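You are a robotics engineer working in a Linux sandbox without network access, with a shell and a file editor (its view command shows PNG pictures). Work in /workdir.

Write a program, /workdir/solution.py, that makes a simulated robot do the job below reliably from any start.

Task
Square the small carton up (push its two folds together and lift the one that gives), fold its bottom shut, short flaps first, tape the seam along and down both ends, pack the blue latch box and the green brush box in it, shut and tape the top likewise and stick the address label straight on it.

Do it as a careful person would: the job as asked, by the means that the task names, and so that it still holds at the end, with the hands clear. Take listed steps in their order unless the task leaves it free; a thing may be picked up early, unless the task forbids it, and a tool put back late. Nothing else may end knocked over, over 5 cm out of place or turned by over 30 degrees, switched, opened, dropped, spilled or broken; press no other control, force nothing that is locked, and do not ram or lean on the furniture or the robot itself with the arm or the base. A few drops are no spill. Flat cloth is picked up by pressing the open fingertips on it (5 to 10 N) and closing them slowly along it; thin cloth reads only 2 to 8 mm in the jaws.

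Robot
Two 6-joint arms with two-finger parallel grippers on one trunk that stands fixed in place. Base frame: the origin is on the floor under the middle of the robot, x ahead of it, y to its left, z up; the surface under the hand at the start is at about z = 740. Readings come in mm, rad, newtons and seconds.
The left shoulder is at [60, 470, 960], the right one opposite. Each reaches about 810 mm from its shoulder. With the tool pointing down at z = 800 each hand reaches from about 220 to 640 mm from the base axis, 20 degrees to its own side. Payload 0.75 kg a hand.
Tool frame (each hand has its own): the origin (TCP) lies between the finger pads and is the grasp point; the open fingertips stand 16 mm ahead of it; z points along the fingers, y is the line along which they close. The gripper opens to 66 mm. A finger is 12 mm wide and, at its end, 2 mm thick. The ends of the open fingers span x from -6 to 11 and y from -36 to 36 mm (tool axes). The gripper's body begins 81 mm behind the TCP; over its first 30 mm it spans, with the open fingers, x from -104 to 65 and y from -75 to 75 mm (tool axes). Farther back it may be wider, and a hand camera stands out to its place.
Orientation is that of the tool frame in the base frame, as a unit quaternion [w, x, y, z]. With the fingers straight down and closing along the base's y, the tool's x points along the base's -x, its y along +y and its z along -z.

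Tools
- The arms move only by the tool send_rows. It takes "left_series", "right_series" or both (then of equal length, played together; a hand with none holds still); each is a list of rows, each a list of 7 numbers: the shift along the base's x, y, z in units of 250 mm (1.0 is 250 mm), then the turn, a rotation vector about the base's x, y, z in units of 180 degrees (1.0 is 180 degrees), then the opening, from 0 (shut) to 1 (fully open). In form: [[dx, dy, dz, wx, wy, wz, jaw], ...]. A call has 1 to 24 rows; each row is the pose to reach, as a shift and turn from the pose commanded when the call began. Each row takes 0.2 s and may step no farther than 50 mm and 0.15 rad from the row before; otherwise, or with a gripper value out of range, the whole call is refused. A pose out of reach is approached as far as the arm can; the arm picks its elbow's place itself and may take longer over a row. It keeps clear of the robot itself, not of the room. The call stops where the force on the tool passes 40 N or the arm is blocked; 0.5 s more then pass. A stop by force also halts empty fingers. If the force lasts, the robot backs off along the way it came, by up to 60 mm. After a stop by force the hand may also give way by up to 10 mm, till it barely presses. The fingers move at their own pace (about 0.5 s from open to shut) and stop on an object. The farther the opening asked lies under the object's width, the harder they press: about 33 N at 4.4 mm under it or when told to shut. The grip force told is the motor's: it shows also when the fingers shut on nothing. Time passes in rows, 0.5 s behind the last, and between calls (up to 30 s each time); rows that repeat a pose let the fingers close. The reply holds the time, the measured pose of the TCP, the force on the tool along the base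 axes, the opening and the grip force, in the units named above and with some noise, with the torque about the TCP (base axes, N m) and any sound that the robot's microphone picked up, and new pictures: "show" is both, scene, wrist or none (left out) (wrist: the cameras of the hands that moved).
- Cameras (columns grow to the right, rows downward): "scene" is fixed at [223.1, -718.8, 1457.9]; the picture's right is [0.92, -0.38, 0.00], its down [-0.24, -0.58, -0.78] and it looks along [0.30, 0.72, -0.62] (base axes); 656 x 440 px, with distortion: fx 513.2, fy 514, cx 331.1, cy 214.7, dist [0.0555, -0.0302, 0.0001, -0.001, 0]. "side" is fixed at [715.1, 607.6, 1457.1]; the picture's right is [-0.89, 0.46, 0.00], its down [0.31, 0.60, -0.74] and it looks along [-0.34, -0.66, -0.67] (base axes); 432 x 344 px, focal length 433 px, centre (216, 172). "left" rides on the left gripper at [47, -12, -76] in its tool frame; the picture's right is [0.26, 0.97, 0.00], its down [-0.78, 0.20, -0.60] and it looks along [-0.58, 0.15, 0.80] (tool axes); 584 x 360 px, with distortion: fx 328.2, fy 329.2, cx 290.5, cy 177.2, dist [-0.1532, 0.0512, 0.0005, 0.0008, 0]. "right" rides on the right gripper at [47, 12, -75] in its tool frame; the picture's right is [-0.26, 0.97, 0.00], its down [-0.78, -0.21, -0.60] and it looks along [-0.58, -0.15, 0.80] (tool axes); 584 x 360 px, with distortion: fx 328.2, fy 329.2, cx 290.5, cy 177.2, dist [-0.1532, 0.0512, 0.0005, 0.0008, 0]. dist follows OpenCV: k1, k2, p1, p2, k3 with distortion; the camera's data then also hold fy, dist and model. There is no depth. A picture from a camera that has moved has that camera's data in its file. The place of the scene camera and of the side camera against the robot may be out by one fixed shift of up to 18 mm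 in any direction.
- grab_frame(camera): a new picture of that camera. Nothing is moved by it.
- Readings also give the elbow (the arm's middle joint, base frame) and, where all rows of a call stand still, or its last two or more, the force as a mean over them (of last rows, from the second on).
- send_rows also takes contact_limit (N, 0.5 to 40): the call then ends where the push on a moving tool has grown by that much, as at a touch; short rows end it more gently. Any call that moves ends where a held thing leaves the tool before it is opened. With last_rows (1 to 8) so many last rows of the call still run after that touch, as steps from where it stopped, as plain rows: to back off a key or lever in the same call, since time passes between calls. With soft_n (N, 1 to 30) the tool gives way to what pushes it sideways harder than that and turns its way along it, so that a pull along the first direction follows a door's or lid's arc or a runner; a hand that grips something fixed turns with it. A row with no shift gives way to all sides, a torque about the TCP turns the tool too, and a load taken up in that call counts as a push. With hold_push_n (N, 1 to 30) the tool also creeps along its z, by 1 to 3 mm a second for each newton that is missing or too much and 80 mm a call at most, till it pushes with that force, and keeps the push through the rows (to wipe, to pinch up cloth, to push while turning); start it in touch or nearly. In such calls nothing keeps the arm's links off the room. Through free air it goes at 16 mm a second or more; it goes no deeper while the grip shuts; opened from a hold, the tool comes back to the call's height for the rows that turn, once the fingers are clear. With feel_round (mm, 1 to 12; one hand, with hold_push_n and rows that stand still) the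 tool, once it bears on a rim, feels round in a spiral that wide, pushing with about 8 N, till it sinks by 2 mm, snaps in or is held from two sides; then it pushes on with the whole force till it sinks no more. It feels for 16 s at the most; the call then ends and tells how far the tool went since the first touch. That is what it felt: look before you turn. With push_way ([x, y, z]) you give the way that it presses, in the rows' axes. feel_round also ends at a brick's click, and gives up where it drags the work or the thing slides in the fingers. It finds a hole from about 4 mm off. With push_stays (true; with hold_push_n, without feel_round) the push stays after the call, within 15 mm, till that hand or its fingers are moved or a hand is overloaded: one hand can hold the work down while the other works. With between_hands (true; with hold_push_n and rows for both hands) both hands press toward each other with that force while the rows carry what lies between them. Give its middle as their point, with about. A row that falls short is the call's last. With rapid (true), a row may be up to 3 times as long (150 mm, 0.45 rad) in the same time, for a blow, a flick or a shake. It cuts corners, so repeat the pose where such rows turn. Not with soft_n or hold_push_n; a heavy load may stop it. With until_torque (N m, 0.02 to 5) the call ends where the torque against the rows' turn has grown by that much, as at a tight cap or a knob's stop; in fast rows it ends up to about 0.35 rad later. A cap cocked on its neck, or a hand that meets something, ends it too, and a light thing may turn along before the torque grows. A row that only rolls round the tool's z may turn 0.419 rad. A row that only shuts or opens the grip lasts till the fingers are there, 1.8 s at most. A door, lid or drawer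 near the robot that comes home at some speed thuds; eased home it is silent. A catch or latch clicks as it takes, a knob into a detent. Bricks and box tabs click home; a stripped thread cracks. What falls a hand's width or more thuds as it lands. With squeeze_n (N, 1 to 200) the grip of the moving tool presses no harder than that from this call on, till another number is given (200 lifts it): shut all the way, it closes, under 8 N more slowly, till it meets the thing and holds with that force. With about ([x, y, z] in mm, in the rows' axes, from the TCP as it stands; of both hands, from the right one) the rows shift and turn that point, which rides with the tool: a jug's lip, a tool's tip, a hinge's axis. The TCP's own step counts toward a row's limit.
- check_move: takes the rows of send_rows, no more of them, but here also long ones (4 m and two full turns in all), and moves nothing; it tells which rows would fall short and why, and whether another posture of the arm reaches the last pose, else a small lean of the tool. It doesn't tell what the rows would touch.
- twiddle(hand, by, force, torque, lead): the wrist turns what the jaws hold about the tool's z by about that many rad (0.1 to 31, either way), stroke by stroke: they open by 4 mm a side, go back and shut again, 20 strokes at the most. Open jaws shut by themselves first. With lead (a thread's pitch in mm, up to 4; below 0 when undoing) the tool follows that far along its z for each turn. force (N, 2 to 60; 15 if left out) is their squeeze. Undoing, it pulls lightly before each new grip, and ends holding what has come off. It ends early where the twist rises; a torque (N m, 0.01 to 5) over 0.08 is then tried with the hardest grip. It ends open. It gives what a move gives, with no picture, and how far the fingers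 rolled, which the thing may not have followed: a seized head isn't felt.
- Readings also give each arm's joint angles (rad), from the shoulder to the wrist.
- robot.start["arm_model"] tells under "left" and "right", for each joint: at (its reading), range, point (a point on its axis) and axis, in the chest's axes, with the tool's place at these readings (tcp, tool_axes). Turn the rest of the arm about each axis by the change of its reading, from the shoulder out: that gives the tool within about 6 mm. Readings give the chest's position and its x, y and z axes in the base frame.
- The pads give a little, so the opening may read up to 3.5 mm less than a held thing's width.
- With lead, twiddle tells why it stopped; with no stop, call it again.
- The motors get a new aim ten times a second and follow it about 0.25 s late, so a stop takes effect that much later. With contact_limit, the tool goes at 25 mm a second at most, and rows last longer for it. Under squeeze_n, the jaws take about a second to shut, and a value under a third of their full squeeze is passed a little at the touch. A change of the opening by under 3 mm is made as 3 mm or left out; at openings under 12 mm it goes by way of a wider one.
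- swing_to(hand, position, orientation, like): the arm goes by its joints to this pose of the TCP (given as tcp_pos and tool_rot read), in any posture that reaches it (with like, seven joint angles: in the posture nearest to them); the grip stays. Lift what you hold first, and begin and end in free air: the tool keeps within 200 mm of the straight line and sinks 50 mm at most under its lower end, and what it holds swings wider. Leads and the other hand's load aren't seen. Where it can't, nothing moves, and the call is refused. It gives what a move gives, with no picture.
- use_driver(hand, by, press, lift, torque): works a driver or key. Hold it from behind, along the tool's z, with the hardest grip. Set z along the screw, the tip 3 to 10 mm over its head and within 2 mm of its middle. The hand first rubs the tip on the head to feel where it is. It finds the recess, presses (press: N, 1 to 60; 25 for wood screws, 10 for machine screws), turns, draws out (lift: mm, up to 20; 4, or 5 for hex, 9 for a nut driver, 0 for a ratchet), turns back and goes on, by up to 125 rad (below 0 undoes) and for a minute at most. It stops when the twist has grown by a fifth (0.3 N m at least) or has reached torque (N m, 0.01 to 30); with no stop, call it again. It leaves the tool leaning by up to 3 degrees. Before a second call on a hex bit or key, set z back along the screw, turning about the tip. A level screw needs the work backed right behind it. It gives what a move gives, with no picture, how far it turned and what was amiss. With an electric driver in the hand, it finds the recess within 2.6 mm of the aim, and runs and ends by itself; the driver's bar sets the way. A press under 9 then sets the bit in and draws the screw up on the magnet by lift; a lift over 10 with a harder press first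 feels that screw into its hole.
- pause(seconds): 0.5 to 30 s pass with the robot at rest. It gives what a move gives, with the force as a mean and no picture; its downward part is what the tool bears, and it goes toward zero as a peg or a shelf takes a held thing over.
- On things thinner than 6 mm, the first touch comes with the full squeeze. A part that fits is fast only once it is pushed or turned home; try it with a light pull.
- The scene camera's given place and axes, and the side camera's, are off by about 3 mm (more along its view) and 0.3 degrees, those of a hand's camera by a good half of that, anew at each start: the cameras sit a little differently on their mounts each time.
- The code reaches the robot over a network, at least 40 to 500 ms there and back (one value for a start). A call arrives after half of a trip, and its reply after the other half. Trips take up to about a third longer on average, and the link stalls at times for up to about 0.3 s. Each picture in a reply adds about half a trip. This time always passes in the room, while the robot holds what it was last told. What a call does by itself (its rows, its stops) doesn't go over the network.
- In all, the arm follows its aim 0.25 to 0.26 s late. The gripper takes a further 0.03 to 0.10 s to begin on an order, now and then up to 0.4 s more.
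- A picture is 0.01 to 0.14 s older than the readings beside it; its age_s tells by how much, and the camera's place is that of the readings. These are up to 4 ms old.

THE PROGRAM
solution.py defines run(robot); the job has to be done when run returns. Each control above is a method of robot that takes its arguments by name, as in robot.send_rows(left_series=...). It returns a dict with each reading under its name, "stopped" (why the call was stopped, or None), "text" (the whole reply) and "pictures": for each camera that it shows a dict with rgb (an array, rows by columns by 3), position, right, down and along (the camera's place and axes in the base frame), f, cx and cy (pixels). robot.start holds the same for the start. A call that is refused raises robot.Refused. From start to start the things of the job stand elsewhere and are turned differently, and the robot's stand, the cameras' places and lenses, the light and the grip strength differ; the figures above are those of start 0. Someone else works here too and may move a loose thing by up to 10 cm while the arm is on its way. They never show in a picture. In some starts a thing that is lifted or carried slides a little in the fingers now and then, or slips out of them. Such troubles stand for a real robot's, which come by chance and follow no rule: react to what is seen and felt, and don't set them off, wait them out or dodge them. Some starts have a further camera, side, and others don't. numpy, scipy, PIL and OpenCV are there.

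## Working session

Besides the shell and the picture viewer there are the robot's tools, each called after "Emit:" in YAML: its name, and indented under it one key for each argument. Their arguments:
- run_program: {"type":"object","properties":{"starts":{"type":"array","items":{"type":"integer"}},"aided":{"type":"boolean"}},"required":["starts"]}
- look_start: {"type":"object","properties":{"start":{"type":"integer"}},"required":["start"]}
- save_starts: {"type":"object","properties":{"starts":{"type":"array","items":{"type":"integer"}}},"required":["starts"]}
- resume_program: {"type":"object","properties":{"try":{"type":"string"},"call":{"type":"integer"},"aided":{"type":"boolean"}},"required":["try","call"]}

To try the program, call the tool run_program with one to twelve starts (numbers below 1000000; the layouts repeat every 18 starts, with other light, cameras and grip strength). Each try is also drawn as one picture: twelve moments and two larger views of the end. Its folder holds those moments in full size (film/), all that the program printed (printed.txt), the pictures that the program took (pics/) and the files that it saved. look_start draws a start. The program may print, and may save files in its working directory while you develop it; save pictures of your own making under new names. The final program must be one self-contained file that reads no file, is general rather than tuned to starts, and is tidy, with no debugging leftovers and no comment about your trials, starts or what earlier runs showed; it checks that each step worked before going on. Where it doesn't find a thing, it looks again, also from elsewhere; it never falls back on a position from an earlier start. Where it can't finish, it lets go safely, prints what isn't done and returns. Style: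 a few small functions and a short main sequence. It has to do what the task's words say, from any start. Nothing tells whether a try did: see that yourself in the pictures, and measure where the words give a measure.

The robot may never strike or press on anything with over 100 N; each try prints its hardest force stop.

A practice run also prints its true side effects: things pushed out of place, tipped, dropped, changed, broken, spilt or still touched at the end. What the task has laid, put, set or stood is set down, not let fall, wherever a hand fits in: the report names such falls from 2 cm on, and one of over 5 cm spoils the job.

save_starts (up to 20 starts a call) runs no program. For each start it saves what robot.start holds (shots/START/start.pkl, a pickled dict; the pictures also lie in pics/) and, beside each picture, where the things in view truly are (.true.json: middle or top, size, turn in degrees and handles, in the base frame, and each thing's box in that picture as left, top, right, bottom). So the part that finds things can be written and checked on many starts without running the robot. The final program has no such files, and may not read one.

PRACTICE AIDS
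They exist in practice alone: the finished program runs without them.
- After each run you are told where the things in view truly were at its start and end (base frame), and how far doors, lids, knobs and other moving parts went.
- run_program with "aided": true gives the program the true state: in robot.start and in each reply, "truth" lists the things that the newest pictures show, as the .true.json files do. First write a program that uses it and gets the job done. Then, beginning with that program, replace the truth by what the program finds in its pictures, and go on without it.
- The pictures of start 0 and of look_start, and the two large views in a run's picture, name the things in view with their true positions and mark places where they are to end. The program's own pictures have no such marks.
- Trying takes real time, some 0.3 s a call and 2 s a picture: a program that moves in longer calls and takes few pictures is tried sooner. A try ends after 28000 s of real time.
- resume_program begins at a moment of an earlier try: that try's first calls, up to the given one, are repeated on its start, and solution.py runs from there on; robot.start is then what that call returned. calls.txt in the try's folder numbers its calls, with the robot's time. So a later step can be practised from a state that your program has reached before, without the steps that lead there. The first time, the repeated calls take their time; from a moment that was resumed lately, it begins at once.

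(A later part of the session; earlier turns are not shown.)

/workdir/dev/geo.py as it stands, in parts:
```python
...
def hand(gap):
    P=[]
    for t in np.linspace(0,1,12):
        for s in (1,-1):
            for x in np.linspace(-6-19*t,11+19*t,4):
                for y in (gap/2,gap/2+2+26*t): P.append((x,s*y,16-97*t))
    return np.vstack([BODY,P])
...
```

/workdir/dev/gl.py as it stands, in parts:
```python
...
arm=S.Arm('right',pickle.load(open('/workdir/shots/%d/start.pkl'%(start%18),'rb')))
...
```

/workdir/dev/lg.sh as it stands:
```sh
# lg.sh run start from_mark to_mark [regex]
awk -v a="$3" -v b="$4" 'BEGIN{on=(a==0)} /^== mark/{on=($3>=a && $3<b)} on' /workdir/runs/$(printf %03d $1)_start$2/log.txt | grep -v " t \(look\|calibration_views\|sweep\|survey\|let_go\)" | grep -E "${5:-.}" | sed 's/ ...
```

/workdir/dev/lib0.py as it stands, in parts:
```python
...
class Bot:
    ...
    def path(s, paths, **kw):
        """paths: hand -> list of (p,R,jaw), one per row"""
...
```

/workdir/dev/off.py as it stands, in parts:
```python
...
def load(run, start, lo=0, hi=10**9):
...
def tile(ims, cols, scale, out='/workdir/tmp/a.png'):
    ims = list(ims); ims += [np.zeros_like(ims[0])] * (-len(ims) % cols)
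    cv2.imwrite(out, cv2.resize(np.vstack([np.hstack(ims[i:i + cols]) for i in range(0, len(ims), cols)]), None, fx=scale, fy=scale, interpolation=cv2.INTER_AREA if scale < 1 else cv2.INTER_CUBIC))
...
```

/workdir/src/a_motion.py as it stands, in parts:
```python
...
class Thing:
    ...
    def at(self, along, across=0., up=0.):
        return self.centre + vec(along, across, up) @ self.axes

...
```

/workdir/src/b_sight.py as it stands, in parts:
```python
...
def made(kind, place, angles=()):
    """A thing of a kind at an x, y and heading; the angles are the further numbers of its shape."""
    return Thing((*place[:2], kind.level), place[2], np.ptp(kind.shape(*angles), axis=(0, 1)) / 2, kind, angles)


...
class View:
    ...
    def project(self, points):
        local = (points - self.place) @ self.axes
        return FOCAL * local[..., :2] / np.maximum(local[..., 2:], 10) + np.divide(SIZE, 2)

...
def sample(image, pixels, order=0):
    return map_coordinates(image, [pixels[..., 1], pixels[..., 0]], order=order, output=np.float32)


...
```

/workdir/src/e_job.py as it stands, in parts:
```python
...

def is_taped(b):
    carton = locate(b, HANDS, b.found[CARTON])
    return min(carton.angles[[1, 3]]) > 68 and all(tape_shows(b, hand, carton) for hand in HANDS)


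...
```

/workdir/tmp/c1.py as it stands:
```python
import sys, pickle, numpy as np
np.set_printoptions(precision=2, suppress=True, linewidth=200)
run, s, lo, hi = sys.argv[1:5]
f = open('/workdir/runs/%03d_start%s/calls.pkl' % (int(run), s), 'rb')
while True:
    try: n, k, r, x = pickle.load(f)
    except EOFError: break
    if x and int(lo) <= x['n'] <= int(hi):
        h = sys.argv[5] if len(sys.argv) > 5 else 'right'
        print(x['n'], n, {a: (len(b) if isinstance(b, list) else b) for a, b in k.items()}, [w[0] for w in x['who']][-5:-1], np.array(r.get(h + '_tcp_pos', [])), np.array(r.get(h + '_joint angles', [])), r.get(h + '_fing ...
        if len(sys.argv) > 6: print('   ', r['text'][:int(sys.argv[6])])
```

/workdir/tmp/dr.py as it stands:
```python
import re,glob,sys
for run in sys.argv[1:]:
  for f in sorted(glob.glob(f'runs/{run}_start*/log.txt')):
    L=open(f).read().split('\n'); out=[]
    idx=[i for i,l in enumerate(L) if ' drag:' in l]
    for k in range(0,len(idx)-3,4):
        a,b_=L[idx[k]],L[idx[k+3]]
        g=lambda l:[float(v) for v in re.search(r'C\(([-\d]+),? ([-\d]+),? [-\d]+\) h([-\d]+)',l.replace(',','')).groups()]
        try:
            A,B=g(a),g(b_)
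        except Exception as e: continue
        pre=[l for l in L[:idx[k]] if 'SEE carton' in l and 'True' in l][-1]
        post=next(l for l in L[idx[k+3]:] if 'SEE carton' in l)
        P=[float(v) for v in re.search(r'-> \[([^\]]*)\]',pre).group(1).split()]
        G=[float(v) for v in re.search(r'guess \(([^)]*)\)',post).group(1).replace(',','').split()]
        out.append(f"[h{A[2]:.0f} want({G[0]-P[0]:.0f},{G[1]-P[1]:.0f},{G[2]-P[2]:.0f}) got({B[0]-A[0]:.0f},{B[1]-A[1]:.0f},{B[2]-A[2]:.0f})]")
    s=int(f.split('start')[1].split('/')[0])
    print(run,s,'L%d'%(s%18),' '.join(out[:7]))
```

```bash
cd /workdir; W=190 bash dev/lg.sh 60 94 1 3 | sed 's/ b\[.*\] C/ C/; s/ b\[.*//' | cut -c1-150 | head -75
```

```text
== mark 1 call 58 make room
#60 195s t approach:825 L(393 103 829) e(0 -1 0) F(-1 0 -2) g66 w2 C(553 -235 742) h-115
   SEE green box guess (370 115 -26) -> [371.5 115.5 -27.7]  True 0.98 217 (true [372.0 112.0 756.0] 62.0 0)
#62 197s m take_box:1286 L(371 116 790) e(0 1 -3) F(0 -1 0) g66 w2 C(553 -235 742) h-115
#66 203s m take_box:1288 L(371 115 761) e(-1 0 3) F(-6 5 -1) g66 w2 C(553 -235 742) h-115
#67 205s g take_box:1289 L(371 115 761) e(-1 0 3) F(-4 4 0) g44 w2 C(553 -235 742) h-115
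  #68 STOP row 7 (left hand): the held thing left the tool; the commanded pose is now the 
FAILED make room : the green box has slipped out of the left hand
#70 208s m let_go:1915 L(371 115 817) e(0 0 0) F(3 -2 0) g0 R(317 -370 999) e(0 -1 -1) F(0 1 0) g66 w2 C(553 -235 742) h-115
#71 209s g let_go:1918 L(370 115 817) e(0 0 0) F(2 -2 0) g12 w2 C(553 -235 742) h-115
#72 212s m let_go:1919 L(377 112 906) e(-1 1 -1) F(-6 5 -3) g12 w2 C(553 -235 742) h-115
#75 220s g let_go:1918 R(317 -370 1000) e(0 -1 -1) F(0 0 0) g66 w2 C(553 -235 742) h-115
#76 223s m let_go:1919 R(309 -372 1088) e(-1 -2 -1) F(-3 0 -4) g66 w2 C(553 -235 742) h-115
   SEE green box guess (370 115 -28) -> [378.7 118.  -24.4]  True 0.97 273 (true [380.0 115.0 756.0] 65.0 0)
#81 244s t approach:825 L(401 107 826) e(0 0 -3) F(0 -1 -1) g64 w2 C(553 -235 742) h-115
   SEE green box guess (379 118 -24) -> [379.6 118.7 -24.3]  True 0.98 231 (true [380.0 115.0 756.0] 65.0 0)
#85 249s m take_box:1286 L(379 118 791) e(-1 -1 -2) F(4 -5 -1) g64 w2 C(553 -235 742) h-115
#87 252s m take_box:1288 L(379 120 758) e(0 1 0) F(-5 6 0) g64 w2 C(553 -235 742) h-115
#88 254s g take_box:1289 L(379 119 758) e(0 0 0) F(1 -1 0) g44 w2 C(553 -235 742) h-115
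#89 256s m take_box:1292 L(380 120 816) e(0 1 -2) F(2 -1 -1) g44 w2 C(553 -235 742) h-115
#90 262s t set_box:1302 L(440 247 824) e(-1 2 -4) F(-2 1 -3) g44 w2 C(553 -235 742) h-115
#91 264s m set_box:1303 L(441 246 798) e(0 1 -2) F(-1 0 -1) g44 w2 C(553 -235 742) h-115
#95 269s m set_box:1305 L(441 245 771) e(0 0 1) F(-4 1 -2) g44 w2 C(553 -235 742) h-115
#96 271s m set_box:1306 L(441 245 759) e(0 0 2) F(0 -1 0) g44 w2 C(553 -235 742) h-115
#97 273s g set_box:1308 L(441 245 759) e(0 0 2) F(0 -1 0) g50 w2 C(553 -235 742) h-115
#98 275s m set_box:1309 L(441 245 784) e(0 0 1) F(5 -2 -1) g50 w2 C(553 -235 742) h-115
#99 277s m set_box:1310 L(440 245 828) e(-1 0 0) F(-1 1 -2) g50 w2 C(553 -235 742) h-115
   SEE blue box guess (405 1 10) -> [406.1   0.8   9.9]  True 0.98 280 (true [407.0 -2.0 760.0] 99.0 0)
#103 290s t approach:825 L(380 -5 829) e(-1 -1 0) F(2 -6 0) g63 w2 C(553 -235 742) h-115
   SEE blue box guess (406 1 10) -> [404.9  -0.2   9.3]  True 0.98 252 (true [407.0 -2.0 760.0] 99.0 0)
#105 292s m take_box:1286 L(403 -1 791) e(-2 0 -2) F(-1 3 -1) g63 w2 C(553 -235 742) h-115
#107 296s m take_box:1288 L(403 2 756) e(-2 2 -2) F(-2 2 0) g63 w2 C(553 -235 742) h-115
#108 297s g take_box:1289 L(403 2 756) e(-2 2 -2) F(-1 3 0) g48 w2 C(553 -235 742) h-115
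#109 299s m take_box:1292 L(402 2 813) e(-3 2 -5) F(1 -1 -1) g48 w2 C(553 -235 742) h-115
#110 310s t set_box:1302 L(544 276 823) e(-2 1 -5) F(1 0 -1) g48 w2 C(553 -235 742) h-115
#111 312s m set_box:1303 L(544 276 797) e(-2 1 -3) F(-1 0 -1) g48 w2 C(553 -235 742) h-115
#114 316s m set_box:1305 L(545 276 768) e(-1 1 -2) F(0 0 -2) g48 w2 C(553 -235 742) h-115
#115 318s m set_box:1306 L(546 275 757) e(0 0 0) F(-2 1 0) g48 w2 C(553 -235 742) h-115
#116 320s g set_box:1308 L(546 275 757) e(0 0 0) F(2 -2 0) g56 w2 C(553 -235 742) h-115
#117 322s m set_box:1309 L(546 275 781) e(0 0 -2) F(7 -4 -1) g56 w2 C(553 -235 742) h-115
#118 323s m set_box:1310 L(545 275 826) e(-1 0 -2) F(2 -1 -1) g56 w2 C(553 -235 742) h-115
#119 327s t make_room:1325 L(310 369 1000) e(0 -1 0) F(1 -1 0) g65 w2 C(553 -235 742) h-115
plan [ 390. -105.  137.] [390.  -5. 137.]
== mark 2 call 121 square the carton up
   SEE carton guess (555 -230 -114) -> [ 554.2 -229.7 -113.9] [2.8] True 0.99 1561 w2 C(553 -235 742) h-115
#126 345s t drag:1392 R(523 -298 791) e(0 0 -3) F(0 0 -1) g66 w2 C(553 -235 742) h-115
#127 348s m drag:1393 R(518 -301 748) e(-6 -3 -4) F(-7 -1 11) g66 w2 C(554 -234 742) h-115
#128 351s m drag:1396 R(447 -326 749) e(-1 -1 -3) F(3 1 8) g66 w2 C(518 -265 742) h-128
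#129 356s m drag:1396 R(513 -244 748) e(0 -8 -4) F(-4 -4 8) g66 w2 C(562 -164 742) h-110
#130 358s m drag:1397 R(515 -238 790) e(1 -2 -3) F(6 3 -1) g66 w2 C(562 -163 742) h-110
   SEE carton guess (494 -170 -79) -> [ 556.6 -153.7 -106.5] [6.5] False 0.92 350 w2 C(562 -163 742) h-110
   SEE carton guess (564 -160 -109) -> [ 562.4 -159.2 -108.9] [2.1] True 0.99 1113 w2 C(562 -163 742) h-110
   SEE carton guess (564 -160 -109) -> [ 584.6 -169.2 -109.5] [40.8] False 0.81 630 w2 C(562 -163 742) h-110
   SEE carton guess (534 -170 -124) -> [ 528.7 -150.5 -109. ] [44.4] False 0.66 427 w2 C(562 -163 742) h-110
   SEE carton guess (514 -220 -124) -> [ 490.4 -212.3 -109. ] [89.6] False 0.58 161 w2 C(562 -163 742) h-110
   SEE carton guess (484 -280 -124) -> [ 476.  -283.3 -108.3] [124.6] False 0.62 308 w2 C(562 -163 742) h-110
#135 374s t drag:1392 R(537 -231 790) e(-1 -1 -4) F(7 4 -1) g66 w2 C(562 -163 742) h-110
#136 376s m drag:1393 R(534 -233 748) e(-4 -3 -4) F(-4 -1 9) g66 w2 C(564 -163 742) h-110
#137 380s m drag:1396 R(459 -306 749) e(1 1 -4) F(0 1 7) g66 w2 C(532 -241 742) h-128
#138 384s m drag:1396 R(517 -243 748) e(0 -6 -4) F(-2 -3 9) g66 w2 C(569 -160 742) h-112
#139 386s m drag:1397 R(518 -238 790) e(1 -2 -2) F(3 2 -1) g66 w2 C(569 -160 742) h-112
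   SEE carton guess (490 -171 -74) -> [ 491.4 -172.6  -71.2] [1.6] False 0.68 21 w2 C(569 -160 742) h-112
   SEE carton guess (570 -151 -111) -> [ 568.7 -155.1 -111.2] [2.3] True 0.99 1225 w2 C(569 -160 742) h-112
   SEE carton guess (530 -171 -89) -> [ 568.5 -155.3 -111.1] [2.9] True 0.99 1141 w2 C(569 -160 742) h-112
   SEE carton guess (570 -161 -111) -> [ 570.7 -160.4 -110.8] [44.1] False 0.70 322 w2 C(569 -160 742) h-112
   SEE carton guess (520 -221 -100) -> [ 520.  -223.3 -101.2] [89.7] False 0.55 70 w2 C(569 -160 742) h-112
   SEE carton guess (520 -281 -111) -> [ 518.6 -295.1 -112.8] [125.1] False 0.72 280 w2 C(569 -160 742) h-112
#143 404s t drag:1392 R(541 -226 792) e(0 -1 -2) F(0 0 0) g66 w2 C(569 -160 742) h-112
#144 406s m drag:1393 R(537 -229 748) e(-4 -4 -4) F(-7 -3 7) g66 w2 C(570 -159 742) h-112
#145 410s m drag:1396 R(482 -188 748) e(2 -5 -4) F(2 0 6) g66 w2 C(504 -112 742) h-101
#146 413s m drag:1396 R(477 -249 749) e(-3 1 -4) F(-6 0 3) g66 w2 C(520 -169 742) h-109
#147 415s m drag:1397 R(481 -251 789) e(1 -1 -4) F(4 1 -1) g66 w2 C(520 -170 742) h-110
   SEE carton guess (473 -167 -83) -> [ 520.2 -165.6 -108.5] [3.2] True 0.98 1260 w2 C(520 -170 742) h-110
   SEE carton guess (520 -166 -109) -> [ 520.6 -165.8 -108.8] [2.7] True 0.99 1148 w2 C(520 -170 742) h-110
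#152 429s t drag:1392 R(497 -237 790) e(1 0 -4) F(1 0 -1) g66 w2 C(520 -170 742) h-110
```

```bash
cd /workdir; W=190 bash dev/lg.sh 60 94 2 3 | grep -v SEE | sed 's/ b\[.*\] C/ C/; s/ b\[.*//' | cut -c1-130 | tail -n +17 | grep -v "drag:1392\|drag:1393\|let_go" | head -36; python3 tmp/dr.py 060
```

```text
#154 434s m drag:1396 R(482 -288 749) e(-1 2 -4) F(-3 0 8) g66 w2 C(530 -217 742) h-117
#155 437s m drag:1396 R(477 -229 749) e(3 -9 -4) F(2 -3 9) g66 w2 C(511 -150 742) h-106
#156 439s m drag:1397 R(475 -221 790) e(2 -2 -3) F(6 2 -1) g66 w2 C(510 -149 742) h-106
#163 462s m drag:1396 R(436 -256 749) e(-1 0 -3) F(0 2 4) g66 w2 C(492 -185 742) h-119
#164 465s m drag:1396 R(499 -231 748) e(-3 -2 -4) F(-3 1 10) g66 w2 C(542 -152 742) h-109
#165 467s m drag:1397 R(502 -230 789) e(0 -1 -4) F(4 2 -1) g66 w2 C(542 -152 742) h-109
#172 487s m drag:1396 R(458 -176 748) e(2 -6 -4) F(3 -1 6) g66 w2 C(475 -97 742) h-98
#173 492s m drag:1396 R(531 -246 748) e(-3 4 -4) F(3 4 8) g65 w2 C(532 -163 742) h-86
#174 494s m drag:1397 R(534 -252 788) e(0 -1 -5) F(3 1 0) g66 w2 C(533 -166 742) h-87
FAILED square the carton up : the carton does not slide to where the hands can square it up
#189 530s m drag:1396 R(506 -218 748) e(2 -6 -4) F(3 -1 7) g66 w2 C(501 -144 742) h-81
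#190 532s m drag:1396 R(533 -247 748) e(-4 6 -4) F(3 6 10) g65 w2 C(519 -173 743) h-75
#191 534s m drag:1397 R(537 -253 791) e(-1 -1 -2) F(-6 -2 -1) g66 w2 C(519 -175 742) h-74
#196 550s t raise_fold:1418 L(483 -49 816) e(-2 1 -4) F(3 -2 0) g0 R(590 -403 824) e(0 -1 -4) F(6 0 0) g66 w2 C(519 -175 742) h-74
#197 552s m raise_fold:1419 L(483 -51 751) e(-2 0 -4) F(3 -4 -1) g0 R(589 -401 761) e(-1 -1 -4) F(-2 0 -1) g66 w2 C(519 -175 742) 
#201 558s m raise_fold:1422 L(484 -51 740) e(-1 1 0) F(-3 3 3) g0 R(585 -402 744) e(-4 -1 -4) F(1 0 8) g66 w2 C(519 -175 742) h-74
#202 559s m raise_fold:1424 L(486 -54 740) e(0 3 0) F(0 0 4) g0 R(585 -395 750) e(-3 -1 -3) F(0 -1 -1) g66 w2 C(519 -175 742) h-74
#203 561s m keep_level:1406 R(586 -395 753) e(-2 0 -2) F(0 0 0) g66 w2 C(519 -175 742) h-74
#204 563s m raise_fold:1426 L(488 -62 740) e(0 1 0) F(-4 8 3) g0 R(584 -385 753) e(-2 4 -3) F(2 -6 0) g66 w2 C(518 -172 742) h-74
#205 564s m raise_fold:1428 L(489 -63 740) e(0 0 0) F(2 12 0) g0 R(583 -386 753) e(-3 3 -3) F(4 -15 0) g66 w2 C(518 -173 742) h-74
#206 567s m raise_fold:1430 L(488 -63 740) e(0 0 0) F(-1 12 0) g0 R(583 -381 785) e(-2 4 0) F(7 -16 1) g66 w14 C(518 -173 742) h-7
#207 569s m raise_fold:1436 L(488 -63 740) e(0 0 0) F(4 -1 1) g0 R(580 -369 822) e(-1 0 -1) F(2 -6 0) g66 w27 C(518 -173 744) h-74
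#208 572s m raise_fold:1436 L(488 -63 740) e(0 0 0) F(4 0 2) g0 R(573 -345 855) e(-1 2 1) F(6 -2 1) g66 w44 C(518 -173 743) h-74
#209 574s m raise_fold:1436 L(488 -63 740) e(0 0 0) F(3 -1 1) g0 R(564 -314 879) e(-1 3 1) F(1 -3 1) g66 w61 C(518 -174 742) h-74
#210 576s m raise_fold:1436 L(488 -63 740) e(0 0 0) F(3 0 2) g0 R(552 -276 895) e(-3 6 2) F(-5 -3 -1) g66 w77 c(522 -190 812) h106
#211 578s m raise_fold:1436 L(488 -63 740) e(-1 0 0) F(-6 8 2) g0 R(542 -245 900) e(-2 0 1) F(-6 -6 -2) g66 w90 c(518 -175 820) h1
#212 580s m bend_walls:1446 R(542 -245 895) e(-2 -1 -1) F(2 -1 15) g66 w90 c(518 -175 819) h105
#213 582s m bend_walls:1447 L(481 -34 778) e(1 1 -2) F(-3 1 -1) g0 w90 c(518 -175 818) h105
#214 586s t bend_walls:1449 L(308 372 1000) e(-2 2 0) F(3 -1 1) g66 w90 c(518 -175 818) h106
#215 589s m bend_walls:1450 R(519 -170 868) e(-4 3 -10) F(4 5 5) g66 w124 C(519 -182 742) h-75
#216 592s m bend_walls:1451 R(516 -171 859) e(-6 -1 -16) F(-5 -3 0) g66 w130 C(519 -194 742) h-75
#217 594s m bend_walls:1453 R(517 -165 850) e(-3 -2 -5) F(5 3 11) g66 w135 C(522 -198 742) h-75
#218 595s m keep_level:1406 R(517 -165 850) e(-3 -2 -9) F(4 2 2) g66 w135 C(522 -198 742) h-75
#219 597s m keep_level:1406 R(516 -166 852) e(-4 -3 -11) F(2 2 1) g66 w134 C(522 -198 742) h-75
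#220 598s m keep_level:1406 R(516 -166 854) e(-4 -3 -12) F(-5 -4 -1) g66 w133 C(522 -198 742) h-75
#222 609s m bend_walls:1456 R(537 -221 918) e(0 0 -1) F(7 4 2) g66 w89 c(522 -199 818) h105
060 100 L10 [h-102 want(-132,12,14) got(-114,15,6)] [h-97 want(-139,14,13) got(-15,-14,-1)] [h-96 want(-28,8,8) got(1,1,0)]
060 102 L12 [h-89 want(-48,108,7) got(-38,116,7)]
060 103 L13 [h-90 want(0,-24,-0) got(5,-24,-1)]
060 105 L15 
060 107 L17 [h-77 want(-0,0,-7) got(7,8,-6)]
060 108 L0 [h-87 want(72,-24,0) got(77,-17,2)]
060 92 L2 [h-90 want(-84,48,7) got(-72,50,4)] [h-86 want(-84,61,3) got(-4,8,0)]
060 93 L3 [h-72 want(-0,36,-14) got(-15,32,-1)] [h-73 want(-14,30,-15) got(-39,2,-6)]
060 94 L4 [h-115 want(-60,60,35) got(9,71,5)] [h-110 want(-64,59,40) got(-30,-78,-18)] [h-112 want(-89,-8,26) got(1,1,0)] [h-101 want(-96,1,23) got(16,-58,-9)] [h-110 want(-48,12,21) got(-12,20,4)] [h-106 want(-24,-12,21) got(32,-3,-3)] [h-109 want(-4,-26,33) got(-67,55,11)]
060 95 L5 
060 96 L6 [h-64 want(0,-0,-21) got(10,7,-21)]
060 97 L7 [h-85 want(0,24,-7) got(5,20,-6)]
```

```bash
cd /workdir; W=250 bash dev/lg.sh 60 96 10 11 | sed 's/ w8[0-9] b\[.*//' | cut -c1-160 | head -70
```

```text
== mark 10 call 351 pack the blue box
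#352 883s t pack:1360 R(308 -370 996) e(-2 -1 -4) F(1 0 -1) g63
#354 891s t approach:825 L(445 215 826) e(0 0 -3) F(1 0 -1) g63
   SEE blue box guess (419 215 0) -> [420.  214.1   0.1]  True 0.96 231 (true [419.0 213.0 760.0] -90.0 0)
#359 897s m take_box:1286 L(418 214 791) e(-2 0 -2) F(-1 1 -1) g63
#361 900s m take_box:1288 L(419 214 757) e(-1 0 -1) F(-3 2 -1) g63
#362 902s g take_box:1289 L(419 214 758) e(-1 0 0) F(-3 3 -1) g0
FAILED pack the blue box : the blue box is not in the fingers
#364 903s m let_go:1915 L(419 214 758) e(-1 0 0) F(-4 2 -1) g0 R(308 -370 996) e(-2 -1 -4) F(0 0 0) g63
#365 905s g let_go:1918 L(420 214 758) e(0 0 0) F(-3 2 0) g12
#366 908s m let_go:1919 L(428 215 845) e(0 1 -2) F(3 -1 -1) g12
#369 916s g let_go:1918 R(308 -370 996) e(-2 -1 -4) F(0 0 0) g63
#370 918s m let_go:1919 R(302 -373 1086) e(-2 0 -3) F(0 0 -2) g63
#372 922s t pack:1360 R(309 -370 994) e(-1 0 -6) F(4 1 0) g63
   SEE blue box guess (385 -9 136) -> [384.9  -9.  135.7]  False -0.97 0 (true [371.0 143.0 760.0] -89.0 0)
   SEE blue box guess (495 141 136) -> [485.4 150.9 135.6]  False 0.97 91 (true [371.0 143.0 760.0] -89.0 0)
   SEE blue box guess (420 214 0) -> [420.  214.1   0.1]  False -0.98 0 (true [371.0 143.0 760.0] -89.0 0)
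   SEE blue box guess (370 144 -7) -> [368.7 143.7  -1.1]  True 0.96 133 (true [371.0 143.0 760.0] -89.0 0)
FAILED pack the blue box : an arm does not get where it is sent
#385 946s m let_go:1915 L(380 198 1056) e(0 0 0) F(4 -2 2) g66 R(309 -370 995) e(-1 0 -5) F(1 1 0) g63
#386 947s g let_go:1918 L(380 198 1055) e(0 0 0) F(3 -2 2) g66
#387 950s m let_go:1919 L(417 169 1113) e(-2 1 -2) F(2 0 2) g66
#389 956s g let_go:1918 R(309 -370 996) e(-1 0 -4) F(1 1 -1) g63
#390 959s m let_go:1919 R(301 -373 1084) e(-2 0 -5) F(-1 0 -1) g63
#392 963s t pack:1360 R(308 -369 993) e(-1 1 -7) F(3 1 0) g63
   SEE blue box guess (385 -9 136) -> [384.9  -9.  135.7]  False -0.97 0 (true [371.0 143.0 760.0] -89.0 0)
   SEE blue box guess (495 141 136) -> [496.7 142.8 135.9]  False 0.97 91 (true [371.0 143.0 760.0] -89.0 0)
   SEE blue box guess (369 144 -1) -> [369.  145.7   1.5]  True 0.95 329 (true [371.0 143.0 760.0] -89.0 0)
#401 986s t approach:825 L(432 147 835) e(3 0 1) F(-1 1 0) g66
   SEE blue box guess (369 146 2) -> [370.4 141.6   1.3]  False 0.97 105 (true [371.0 143.0 760.0] -89.0 0)
#406 993s m take_box:1286 L(368 148 790) e(-1 2 -3) F(-1 1 -1) g66
#409 998s m take_box:1288 L(370 146 759) e(1 0 1) F(-5 2 -1) g66
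#410 999s g take_box:1289 L(370 146 759) e(1 0 1) F(-4 2 0) g49
#411 1001s m take_box:1292 L(368 148 815) e(-1 3 -3) F(-5 3 -2) g49
#412 1004s t set_box:1302 L(388 232 822) e(0 1 -6) F(-5 2 -2) g49
#413 1005s m set_box:1303 L(389 231 796) e(0 1 -4) F(0 0 -1) g49
#417 1011s m set_box:1305 L(390 230 771) e(1 0 1) F(0 0 -2) g49
#418 1013s m set_box:1306 L(390 230 759) e(1 0 2) F(-4 0 -1) g49
#419 1015s g set_box:1308 L(390 230 759) e(1 0 2) F(-2 0 0) g56
#420 1017s m set_box:1309 L(389 230 782) e(0 0 -1) F(2 -1 -2) g56
#421 1019s m set_box:1310 L(389 230 828) e(0 0 0) F(0 0 -1) g56
   SEE blue box guess (389 230 0) -> [390.1 230.9   0.3]  True 0.97 224 (true [391.0 228.0 760.0] -90.0 0)
#426 1032s t approach:825 L(415 231 824) e(0 0 -5) F(4 -2 0) g64
   SEE blue box guess (390 231 0) -> [390.5 229.7   0.3]  True 0.98 182 (true [391.0 228.0 760.0] -90.0 0)
#431 1039s m take_box:1286 L(392 230 793) e(1 0 0) F(0 0 0) g64
#432 1041s m take_box:1288 L(391 230 759) e(1 0 1) F(-2 1 -1) g64
#433 1042s g take_box:1289 L(391 230 759) e(1 0 1) F(-2 1 0) g49
#434 1044s m take_box:1292 L(392 230 816) e(1 0 -2) F(2 -1 -2) g49
#437 1058s t set_box:1302 L(382 -12 953) e(0 0 -2) F(4 -7 1) g49
#438 1060s m set_box:1303 L(382 -12 877) e(0 1 -4) F(1 0 -1) g49
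#441 1066s m set_box:1305 L(381 -12 779) e(-1 0 -3) F(1 -1 -1) g49
#442 1068s m set_box:1306 L(382 -13 772) e(0 0 3) F(-4 6 2) g49
#443 1069s g set_box:1308 L(383 -13 772) e(1 -1 4) F(-4 6 0) g56
#444 1071s m set_box:1309 L(383 -13 793) e(1 0 -2) F(-1 0 -1) g56
#445 1074s m set_box:1310 L(381 -10 949) e(-1 2 -6) F(-3 5 -3) g56
   SEE blue box guess (385 -9 136) -> [384.4 -14.1 135.5]  True 0.97 273 (true [385.0 -15.0 767.0] 46.0 0)
```

```bash
cd /workdir; python3 tmp/c1.py 60 96 373 386 left | cut -c1-200; W=250 bash dev/lg.sh 60 97 6 7 | grep -n "FAILED\|heard\|GAUGE\|SEE carton" | cut -c1-200; python3 tmp/wall2.py 60 97
```

```text
373 send_rows {'left_series': 13} ['g', 'travel', 'play', 'send'] [ 390.6  169.5 1039.7] [0.63 0.1  0.   1.56 0.25 1.19 1.25] 66.1 0.1 None
374 send_rows {'left_series': 13} ['g', 'travel', 'play', 'send'] [ 383.8   -0.6 1013.3] [0.85 0.48 0.   1.13 0.38 1.15 2.21] 66.1 0.1 None
375 grab_frame {'camera': 'left'} ['pack', 'packed', 'look', 'snap'] [] [] None None None
376 send_rows {'left_series': 21} ['g', 'travel', 'play', 'send'] [427.9 216.  917.5] [0.41 0.57 0.   1.3  0.43 1.6  0.59] 66.1 0.0 None
377 grab_frame {'camera': 'left'} ['take_box', 'locate', 'look', 'snap'] [] [] None None None
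378 send_rows {'left_series': 22} ['g', 'travel', 'play', 'send'] [ 409.8  212.1 1094.7] [0.45 0.57 0.   0.73 0.53 2.19 0.07] 66.1 0.0 None
379 send_rows {'left_series': 21} ['g', 'travel', 'play', 'send'] [ 401.8  207.2 1090.4] [ 0.45  0.57  0.    0.77  0.58  2.2  -0.37] 66.1 0.1 None
380 send_rows {'left_series': 14} ['g', 'travel', 'play', 'send'] [ 400.5  207.9 1086.7] [ 0.45  0.57  0.    0.79  0.58  2.2  -0.37] 66.1 0.0 None
381 send_rows {'left_series': 14} ['g', 'travel', 'play', 'send'] [ 393.6  204.9 1081.5] [ 0.45  0.57  0.    0.83  0.62  2.19 -0.68] 66.1 0.1 None
382 send_rows {'left_series': 13} ['g', 'travel', 'play', 'send'] [ 393.2  204.9 1081.2] [ 0.45  0.57  0.    0.83  0.62  2.19 -0.68] 66.1 0.1 None
383 send_rows {'left_series': 13} ['g', 'travel', 'play', 'send'] [ 389.8  203.1 1079.1] [ 0.45  0.57  0.    0.85  0.64  2.19 -0.89] 66.1 0.0 None
384 grab_frame {'camera': 'scene'} ['run'] [] [] None None None
385 send_rows {'left_series': 4, 'right_series': 4} ['g', 'move', 'play', 'send'] [ 389.6  203.1 1078.9] [ 0.45  0.57  0.    0.85  0.64  2.19 -0.89] 66.1 0.0 None
386 send_rows {'left_series': 4} ['let_go', 'release', 'g', 'grip'] [ 389.5  203.1 1078.8] [ 0.45  0.57  0.    0.85  0.64  2.19 -0.89] 66.1 0.1 None
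12:   GAUGE tcp [-196.6   31.    -6.7] rot [-0.   0.7 -0. ]
28:  #264 heard: rip snap rip
37:  #272 heard: snap
49:   SEE carton guess (334 -140 143) -> [ 334.4 -140.8  143.5] [88.4 85.9 88.2 85.8 89.3] True 0.91 1470 w88 b[96 93 90 90] c(333 -141 866) h144
50:FAILED tape the bottom : the tape does not run along the seam and down both ends
56:   SEE carton guess (334 -141 143) -> [ 338.8 -141.1  142.9] [87.  89.4 88.2 86.1 91. ] True 0.92 1736 w88 b[96 93 90 90] c(333 -141 866) h144
72:   GAUGE tcp [-198.1   31.    -6.7] rot [-0.   1.4 -0. ]
88:  #356 heard: rip snap rip
99:  #366 heard: rip snap
111:   SEE carton guess (339 -141 143) -> [ 341.9 -138.4  145.3] [87.6 88.8 88.4 85.6 85.8] True 0.91 1428 w88 b[96 93 90 90] c(339 -138 866) h146
112:FAILED tape the bottom : the tape does not run along the seam and down both ends
118:   SEE carton guess (342 -138 145) -> [ 343.9 -137.8  145.4] [88.6 87.4 88.4 86.7 86.1] True 0.91 1512 w88 b[96 93 90 90] c(339 -138 866) h146
134:   GAUGE tcp [-196.2   31.    -8.7] rot [-0.  -0.8 -0. ]
159:  #458 heard: snap
171:   SEE carton guess (344 -138 145) -> [ 343.4 -137.7  146.8] [88.3 86.4 90.1 85.8 85.3] True 0.92 1421 w88 b[96 93 90 90] c(341 -138 866) h148
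97 289 left [0.20999999344348907, 0.20000000298023224, 0.20999999344348907, 0.20999999344348907, 0.019999999552965164, -0.0, 0.3799999952316284, 0.3400000035762787, 0.3400000035762787, 0.3199999928474426]
97 303 left [0.20999999344348907, 0.20999999344348907, 0.20000000298023224, 0.20999999344348907, 0.019999999552965164, -0.009999999776482582, 0.3700000047683716, 0.3499999940395355, 0.36000001430511475, 0.3199999928474426]
97 383 left [0.20999999344348907, 0.20000000298023224, 0.20999999344348907, 0.20000000298023224, 0.05999999865889549, -0.0, 0.36000001430511475, 0.3499999940395355, 0.3400000035762787, 0.3199999928474426]
97 397 left [0.20999999344348907, 0.20999999344348907, 0.20999999344348907, 0.20000000298023224, 0.05000000074505806, -0.0, 0.36000001430511475, 0.3400000035762787, 0.38999998569488525, 0.3499999940395355]
97 475 left [0.20999999344348907, 0.20999999344348907, 0.20999999344348907, 0.20000000298023224, 0.20999999344348907, 0.20000000298023224, 0.3700000047683716, 0.3499999940395355, 0.36000001430511475, 0.3499999940395355]
97 477 right [0.20999999344348907, 0.20999999344348907, 0.20999999344348907, 0.20999999344348907, 0.20999999344348907, 0.20999999344348907, 0.09000000357627869, 0.07999999821186066, 0.10000000149011612, 0.10000000149011612]
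97 746 left [0.20999999344348907, 0.20999999344348907, 0.20999999344348907, 0.20999999344348907, 0.20999999344348907, 0.20999999344348907, 0.25999999046325684, 0.25, 0.20000000298023224, 0.1599999964237213]
97 748 right [0.20999999344348907, 0.20999999344348907, 0.20999999344348907, 0.20999999344348907, 0.20999999344348907, 0.20999999344348907, 0.10000000149011612, 0.10999999940395355, 0.10999999940395355, 0.10000000149011612]
```

View /workdir/tmp/a.png

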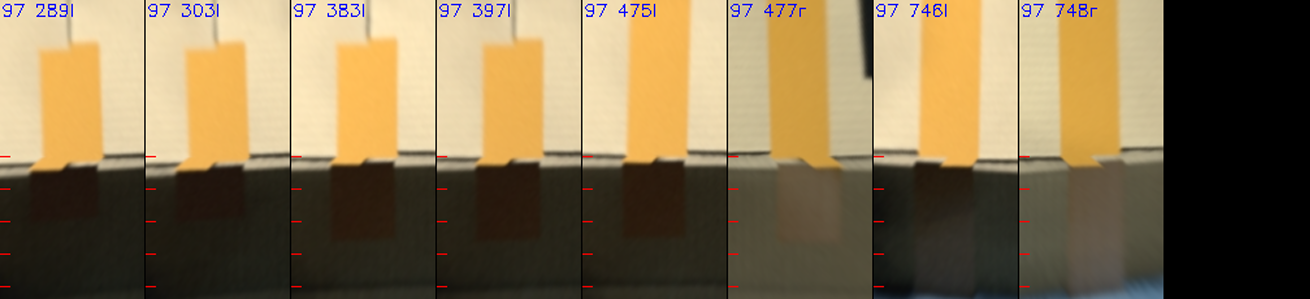

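```bash
cd /workdir; sed -n '/^#25[0-9] /,/^#273 /p' runs/060_start97/log.txt | head -30 | sed 's/ t\[.*\] c/ c/' | cut -c1-130; python3 dev/gl.py 60 97 255 266 | cut -c1-200;  python3 dev/gl.py 60 97 347 358 | cut -c1-200; python3 dev/gl.py 60 97 441 452 | cut -c1-200; grep -c "rip snap rip" runs/0[56]*/log.txt | grep -v ":0"
```

```text
#251 664s m roll:1713 R(570 -304 962) e(2 -3 0) F(13 -5 -3) g22 w88 b[96 93 90 90] c(328 -142 866) h143 z-1
#253 669s m roll:1713 R(565 -297 1012) e(-4 4 2) F(-2 0 -4) g22 w88 b[96 93 90 90] c(328 -142 866) h143 z-1
#254 673s m roll:1713 R(512 -254 1082) e(-3 5 4) F(3 -1 0) g22 w88 b[96 93 90 90] c(328 -142 866) h143 z-1
#255 678s m roll:1713 R(468 -220 1117) e(-3 3 2) F(-1 -1 -6) g22 w88 b[96 93 90 90] c(328 -141 866) h143 z-1
#256 680s m roll:1713 R(463 -217 1107) e(-1 1 -3) F(-4 0 -5) g22 w88 b[96 93 90 90] c(329 -141 866) h143 z-1
#257 683s m roll:1713 R(432 -192 1103) e(-2 3 -5) F(0 0 -4) g22 w88 b[96 93 90 90] c(329 -141 866) h143 z-1
#258 685s m tape:1811 L(327 -132 942) e(1 2 -4) F(2 -3 -2) g33 w88 b[96 93 90 90] c(329 -140 866) h143 z-1
#259 687s m tape:1812 L(310 -73 977) e(-1 -1 2) F(-1 4 -3) g33 w88 b[96 93 90 90] c(329 -140 866) h143 z-1
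#261 694s t tape:1813 L(381 -62 968) e(0 0 -2) F(-1 2 -2) g0 w88 b[96 93 90 90] c(329 -140 866) h143 z-1
#262 697s m hold_down:1720 L(360 -84 935) e(-2 2 0) F(-1 0 -1) g0 w88 b[96 93 90 90] c(329 -140 866) h143 z-1
#263 699s m hold_down:1721 L(359 -86 924) e(-3 0 3) F(-1 2 20) g0 w88 b[96 93 90 90] c(328 -143 866) h143 z-1
  #264 heard: rip, snap, rip
#264 702s m roll:1713 R(349 -132 1112) e(-1 -1 -3) F(1 0 0) g22 w88 b[96 93 90 90] c(328 -143 866) h143 z-1
#265 707s m roll:1713 R(208 -23 1091) e(-1 1 -2) F(1 2 3) g22 w88 b[96 93 90 90] c(328 -143 866) h143 z-1
#266 711s m roll:1713 R(149 19 1053) e(-2 0 -1) F(1 1 1) g22 w88 b[96 93 90 90] c(328 -143 866) h143 z-1
#267 713s m roll:1713 R(142 25 1053) e(-2 1 -1) F(-3 8 4) g22 w88 b[96 93 90 90] c(328 -143 866) h143 z-1
#268 715s m roll:1713 R(136 27 1045) e(-5 0 -8) F(0 3 -4) g22 w88 b[96 93 90 90] c(328 -143 866) h143 z-1
#269 717s m roll:1713 R(139 27 1029) e(-7 0 -2) F(-5 2 -6) g23 w88 b[96 93 90 90] c(333 -143 866) h144 z-1
#270 720s m roll:1713 R(136 35 1003) e(5 -3 -2) F(0 -1 -3) g23 w88 b[96 93 90 90] c(333 -143 866) h144 z-1
#271 722s m roll:1713 R(145 24 1020) e(-3 -1 -2) F(-4 6 -4) g23 w88 b[96 93 90 90] c(333 -143 866) h144 z-1
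  #272 heard: snap
#272 725s m roll:1713 R(170 6 1046) e(-2 0 -1) F(-2 -1 -7) g23 w88 b[96 93 90 90] c(333 -143 866) h144 z-1
#273 728s m roll:1713 R(143 28 1045) e(-1 0 -2) F(-1 4 -3) g23 w88 b[96 93 90 90] c(333 -143 866) h144 z-1
#255 start_41 (-90 7 24) p100 err[-2 -5  0] rot[2 1 1] tcp[-195   35   -6] g22 
#256 start_42 (-95 3 10) p96 err[ 1 -4  1] rot[0 1 0] tcp[-194   36   -6] g22 
#257 start_43 (-48 3 9) p99 err[ 1 -4  1] rot[0 1 1] tcp[-195   35   -6] g22 
#264 draw_t48 (25 4 9) p90 err[ 1 -4  1] rot[0 1 0] tcp[-195   36   -7] g22 rip, snap, rip
#265 draw_t49 (79 5 10) p50 err[-4  3  0] rot[ 0 -1  2] tcp[-193   34   -6] g22 rip, rip
#266 draw_t50 (102 6 9) p31 err[-5  3  4] rot[ 0 -1  2] tcp[-194   34   -6] g22 rip
#347 start_41 (-89 2 23) p100 err[-4 -7  2] rot[1 1 0] tcp[-197   36   -5] g22 
#348 start_42 (-95 -2 10) p96 err[ 1 -6  4] rot[0 1 0] tcp[-197   36   -6] g22 
#349 start_43 (-48 -1 8) p99 err[ 0 -7  4] rot[1 1 1] tcp[-198   36   -5] g22 rip
#356 draw_t48 (22 5 8) p90 err[ 1 -9  4] rot[3 1 0] tcp[-197   35   -5] g22 rip, snap, rip
#357 draw_t49 (75 1 9) p50 err[ 4 -1  0] rot[0 0 3] tcp[-196   35   -5] g22 rip, rip
#358 draw_t50 (98 1 9) p30 err[ 3  1 -2] rot[ 1 -1  3] tcp[-196   34   -5] g22 rip
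#441 start_42 (-96 -2 9) p96 err[4 8 3] rot[ 0 -2  1] tcp[-196   35   -8] g22 
#442 start_43 (-48 0 9) p98 err[1 7 1] rot[ 1 -2  1] tcp[-196   36   -8] g22 rip, rip
#449 draw_t48 (25 3 9) p90 err[1 7 1] rot[ 0 -2  0] tcp[-195   36   -8] g22 rip, rip
#450 draw_t49 (74 1 9) p50 err[-2 13  1] rot[ 0 -4  3] tcp[-195   34   -8] g22 rip, rip
#451 draw_t50 (99 4 11) p30 err[ 0 12 -1] rot[ 0 -4  3] tcp[-194   34   -8] g22 rip
#452 draw_t53 (107 5 9) p30 err[-5 12  4] rot[ 0 -4  3] tcp[-194   34   -7] g22 
```

```bash
cd /workdir; cat dev/gl.py; cat > tmp/v3.py <<'E'
import sys; sys.path.insert(0,'dev'); from off import *
arms,views,_=load(60,97,270,480)
vs=[v for v in views if 'is_taped' in v.who and 'locate' in v.who]
c=S.made(S.INVERTED,(336,-140,144),[90]); ims=[]
for v in vs:
    P=np.array([[c.at(a,k,S.TOP) for a in np.arange(130,-130,-.5)] for k in np.arange(-50,50,.5)]); px=v.project(P)
    im=np.uint8(np.clip(np.stack([S.sample(v.rgb[...,k],px,1) for k in (2,1,0)],-1),0,255)); im[:10,20::40]=(0,0,255); cv2.putText(im,'%d%s'%(v.n,v.arm.hand[0]),(1,30),0,.6,(255,0,0),2); ims.append(im)
tile(ims,2,1)
E
python3 tmp/v3.py
```

```text
# gl.py run start lo hi : true roller against the program's estimate
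import sys; sys.path.insert(0,'/workdir/dev')
from gunlog import *
run,start,lo,hi=map(int,sys.argv[1:5]); d='/workdir/runs/%03d_start%d'%(run,start); C=calls(d); T={}
arm=S.Arm('right',pickle.load(open('/workdir/shots/%d/start.pkl'%(start%18),'rb')))
for n,k,r,x in C:
    T.update({t['name']:t for t in r.get('truth',[])})
    if not x or not lo<=x['n']<=hi or n!='send_rows' or 'right_series' not in k or 'yellow tape gun' not in T: continue
    t=T['yellow tape gun']; arm.read(r); arm.offset=x['cal']['right'][0]; p,R=arm.pose; G0=R@S.GRIP[1].T; o,G,_=gun_axes(t,G0)
    if arm.gap>30: continue
    c,Rc=S.cframe(T); cart=S.Thing(c,S.nearest(S.bearing(Rc[:,0]),135)); l=cart.local(o)-(0,0,S.TOP); u=cart.axes@G[:,0]
    axle=R@S.GRIP[1][2]; m=cart.local(p+S.rot(axle,S.flex(arm.torque@axle,arm.squeeze))@R@(-S.GRIP[0]@S.GRIP[1]))-(0,0,S.TOP)
    who=[w for w in x['who'] if w[0] not in('play','move','g','f','roll','run','send','shift','travel','trim','grip')][-1]
    print('#%d %s (%d %d %d) p%d err%s rot%s tcp%s g%.0f %s'%(x['n'],who[0][:6]+str(who[1])[-2:],*l,math.degrees(math.atan2(-u[2],-u[0])),(m-l).round().astype(int),np.degrees(S.rotvec(G0.T@G)).round().astype(int),(G.T@(p-o)).round().astype(int),arm.gap,r['text'].partition('heard')[2].partition('\n')[0][2:20]))
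```

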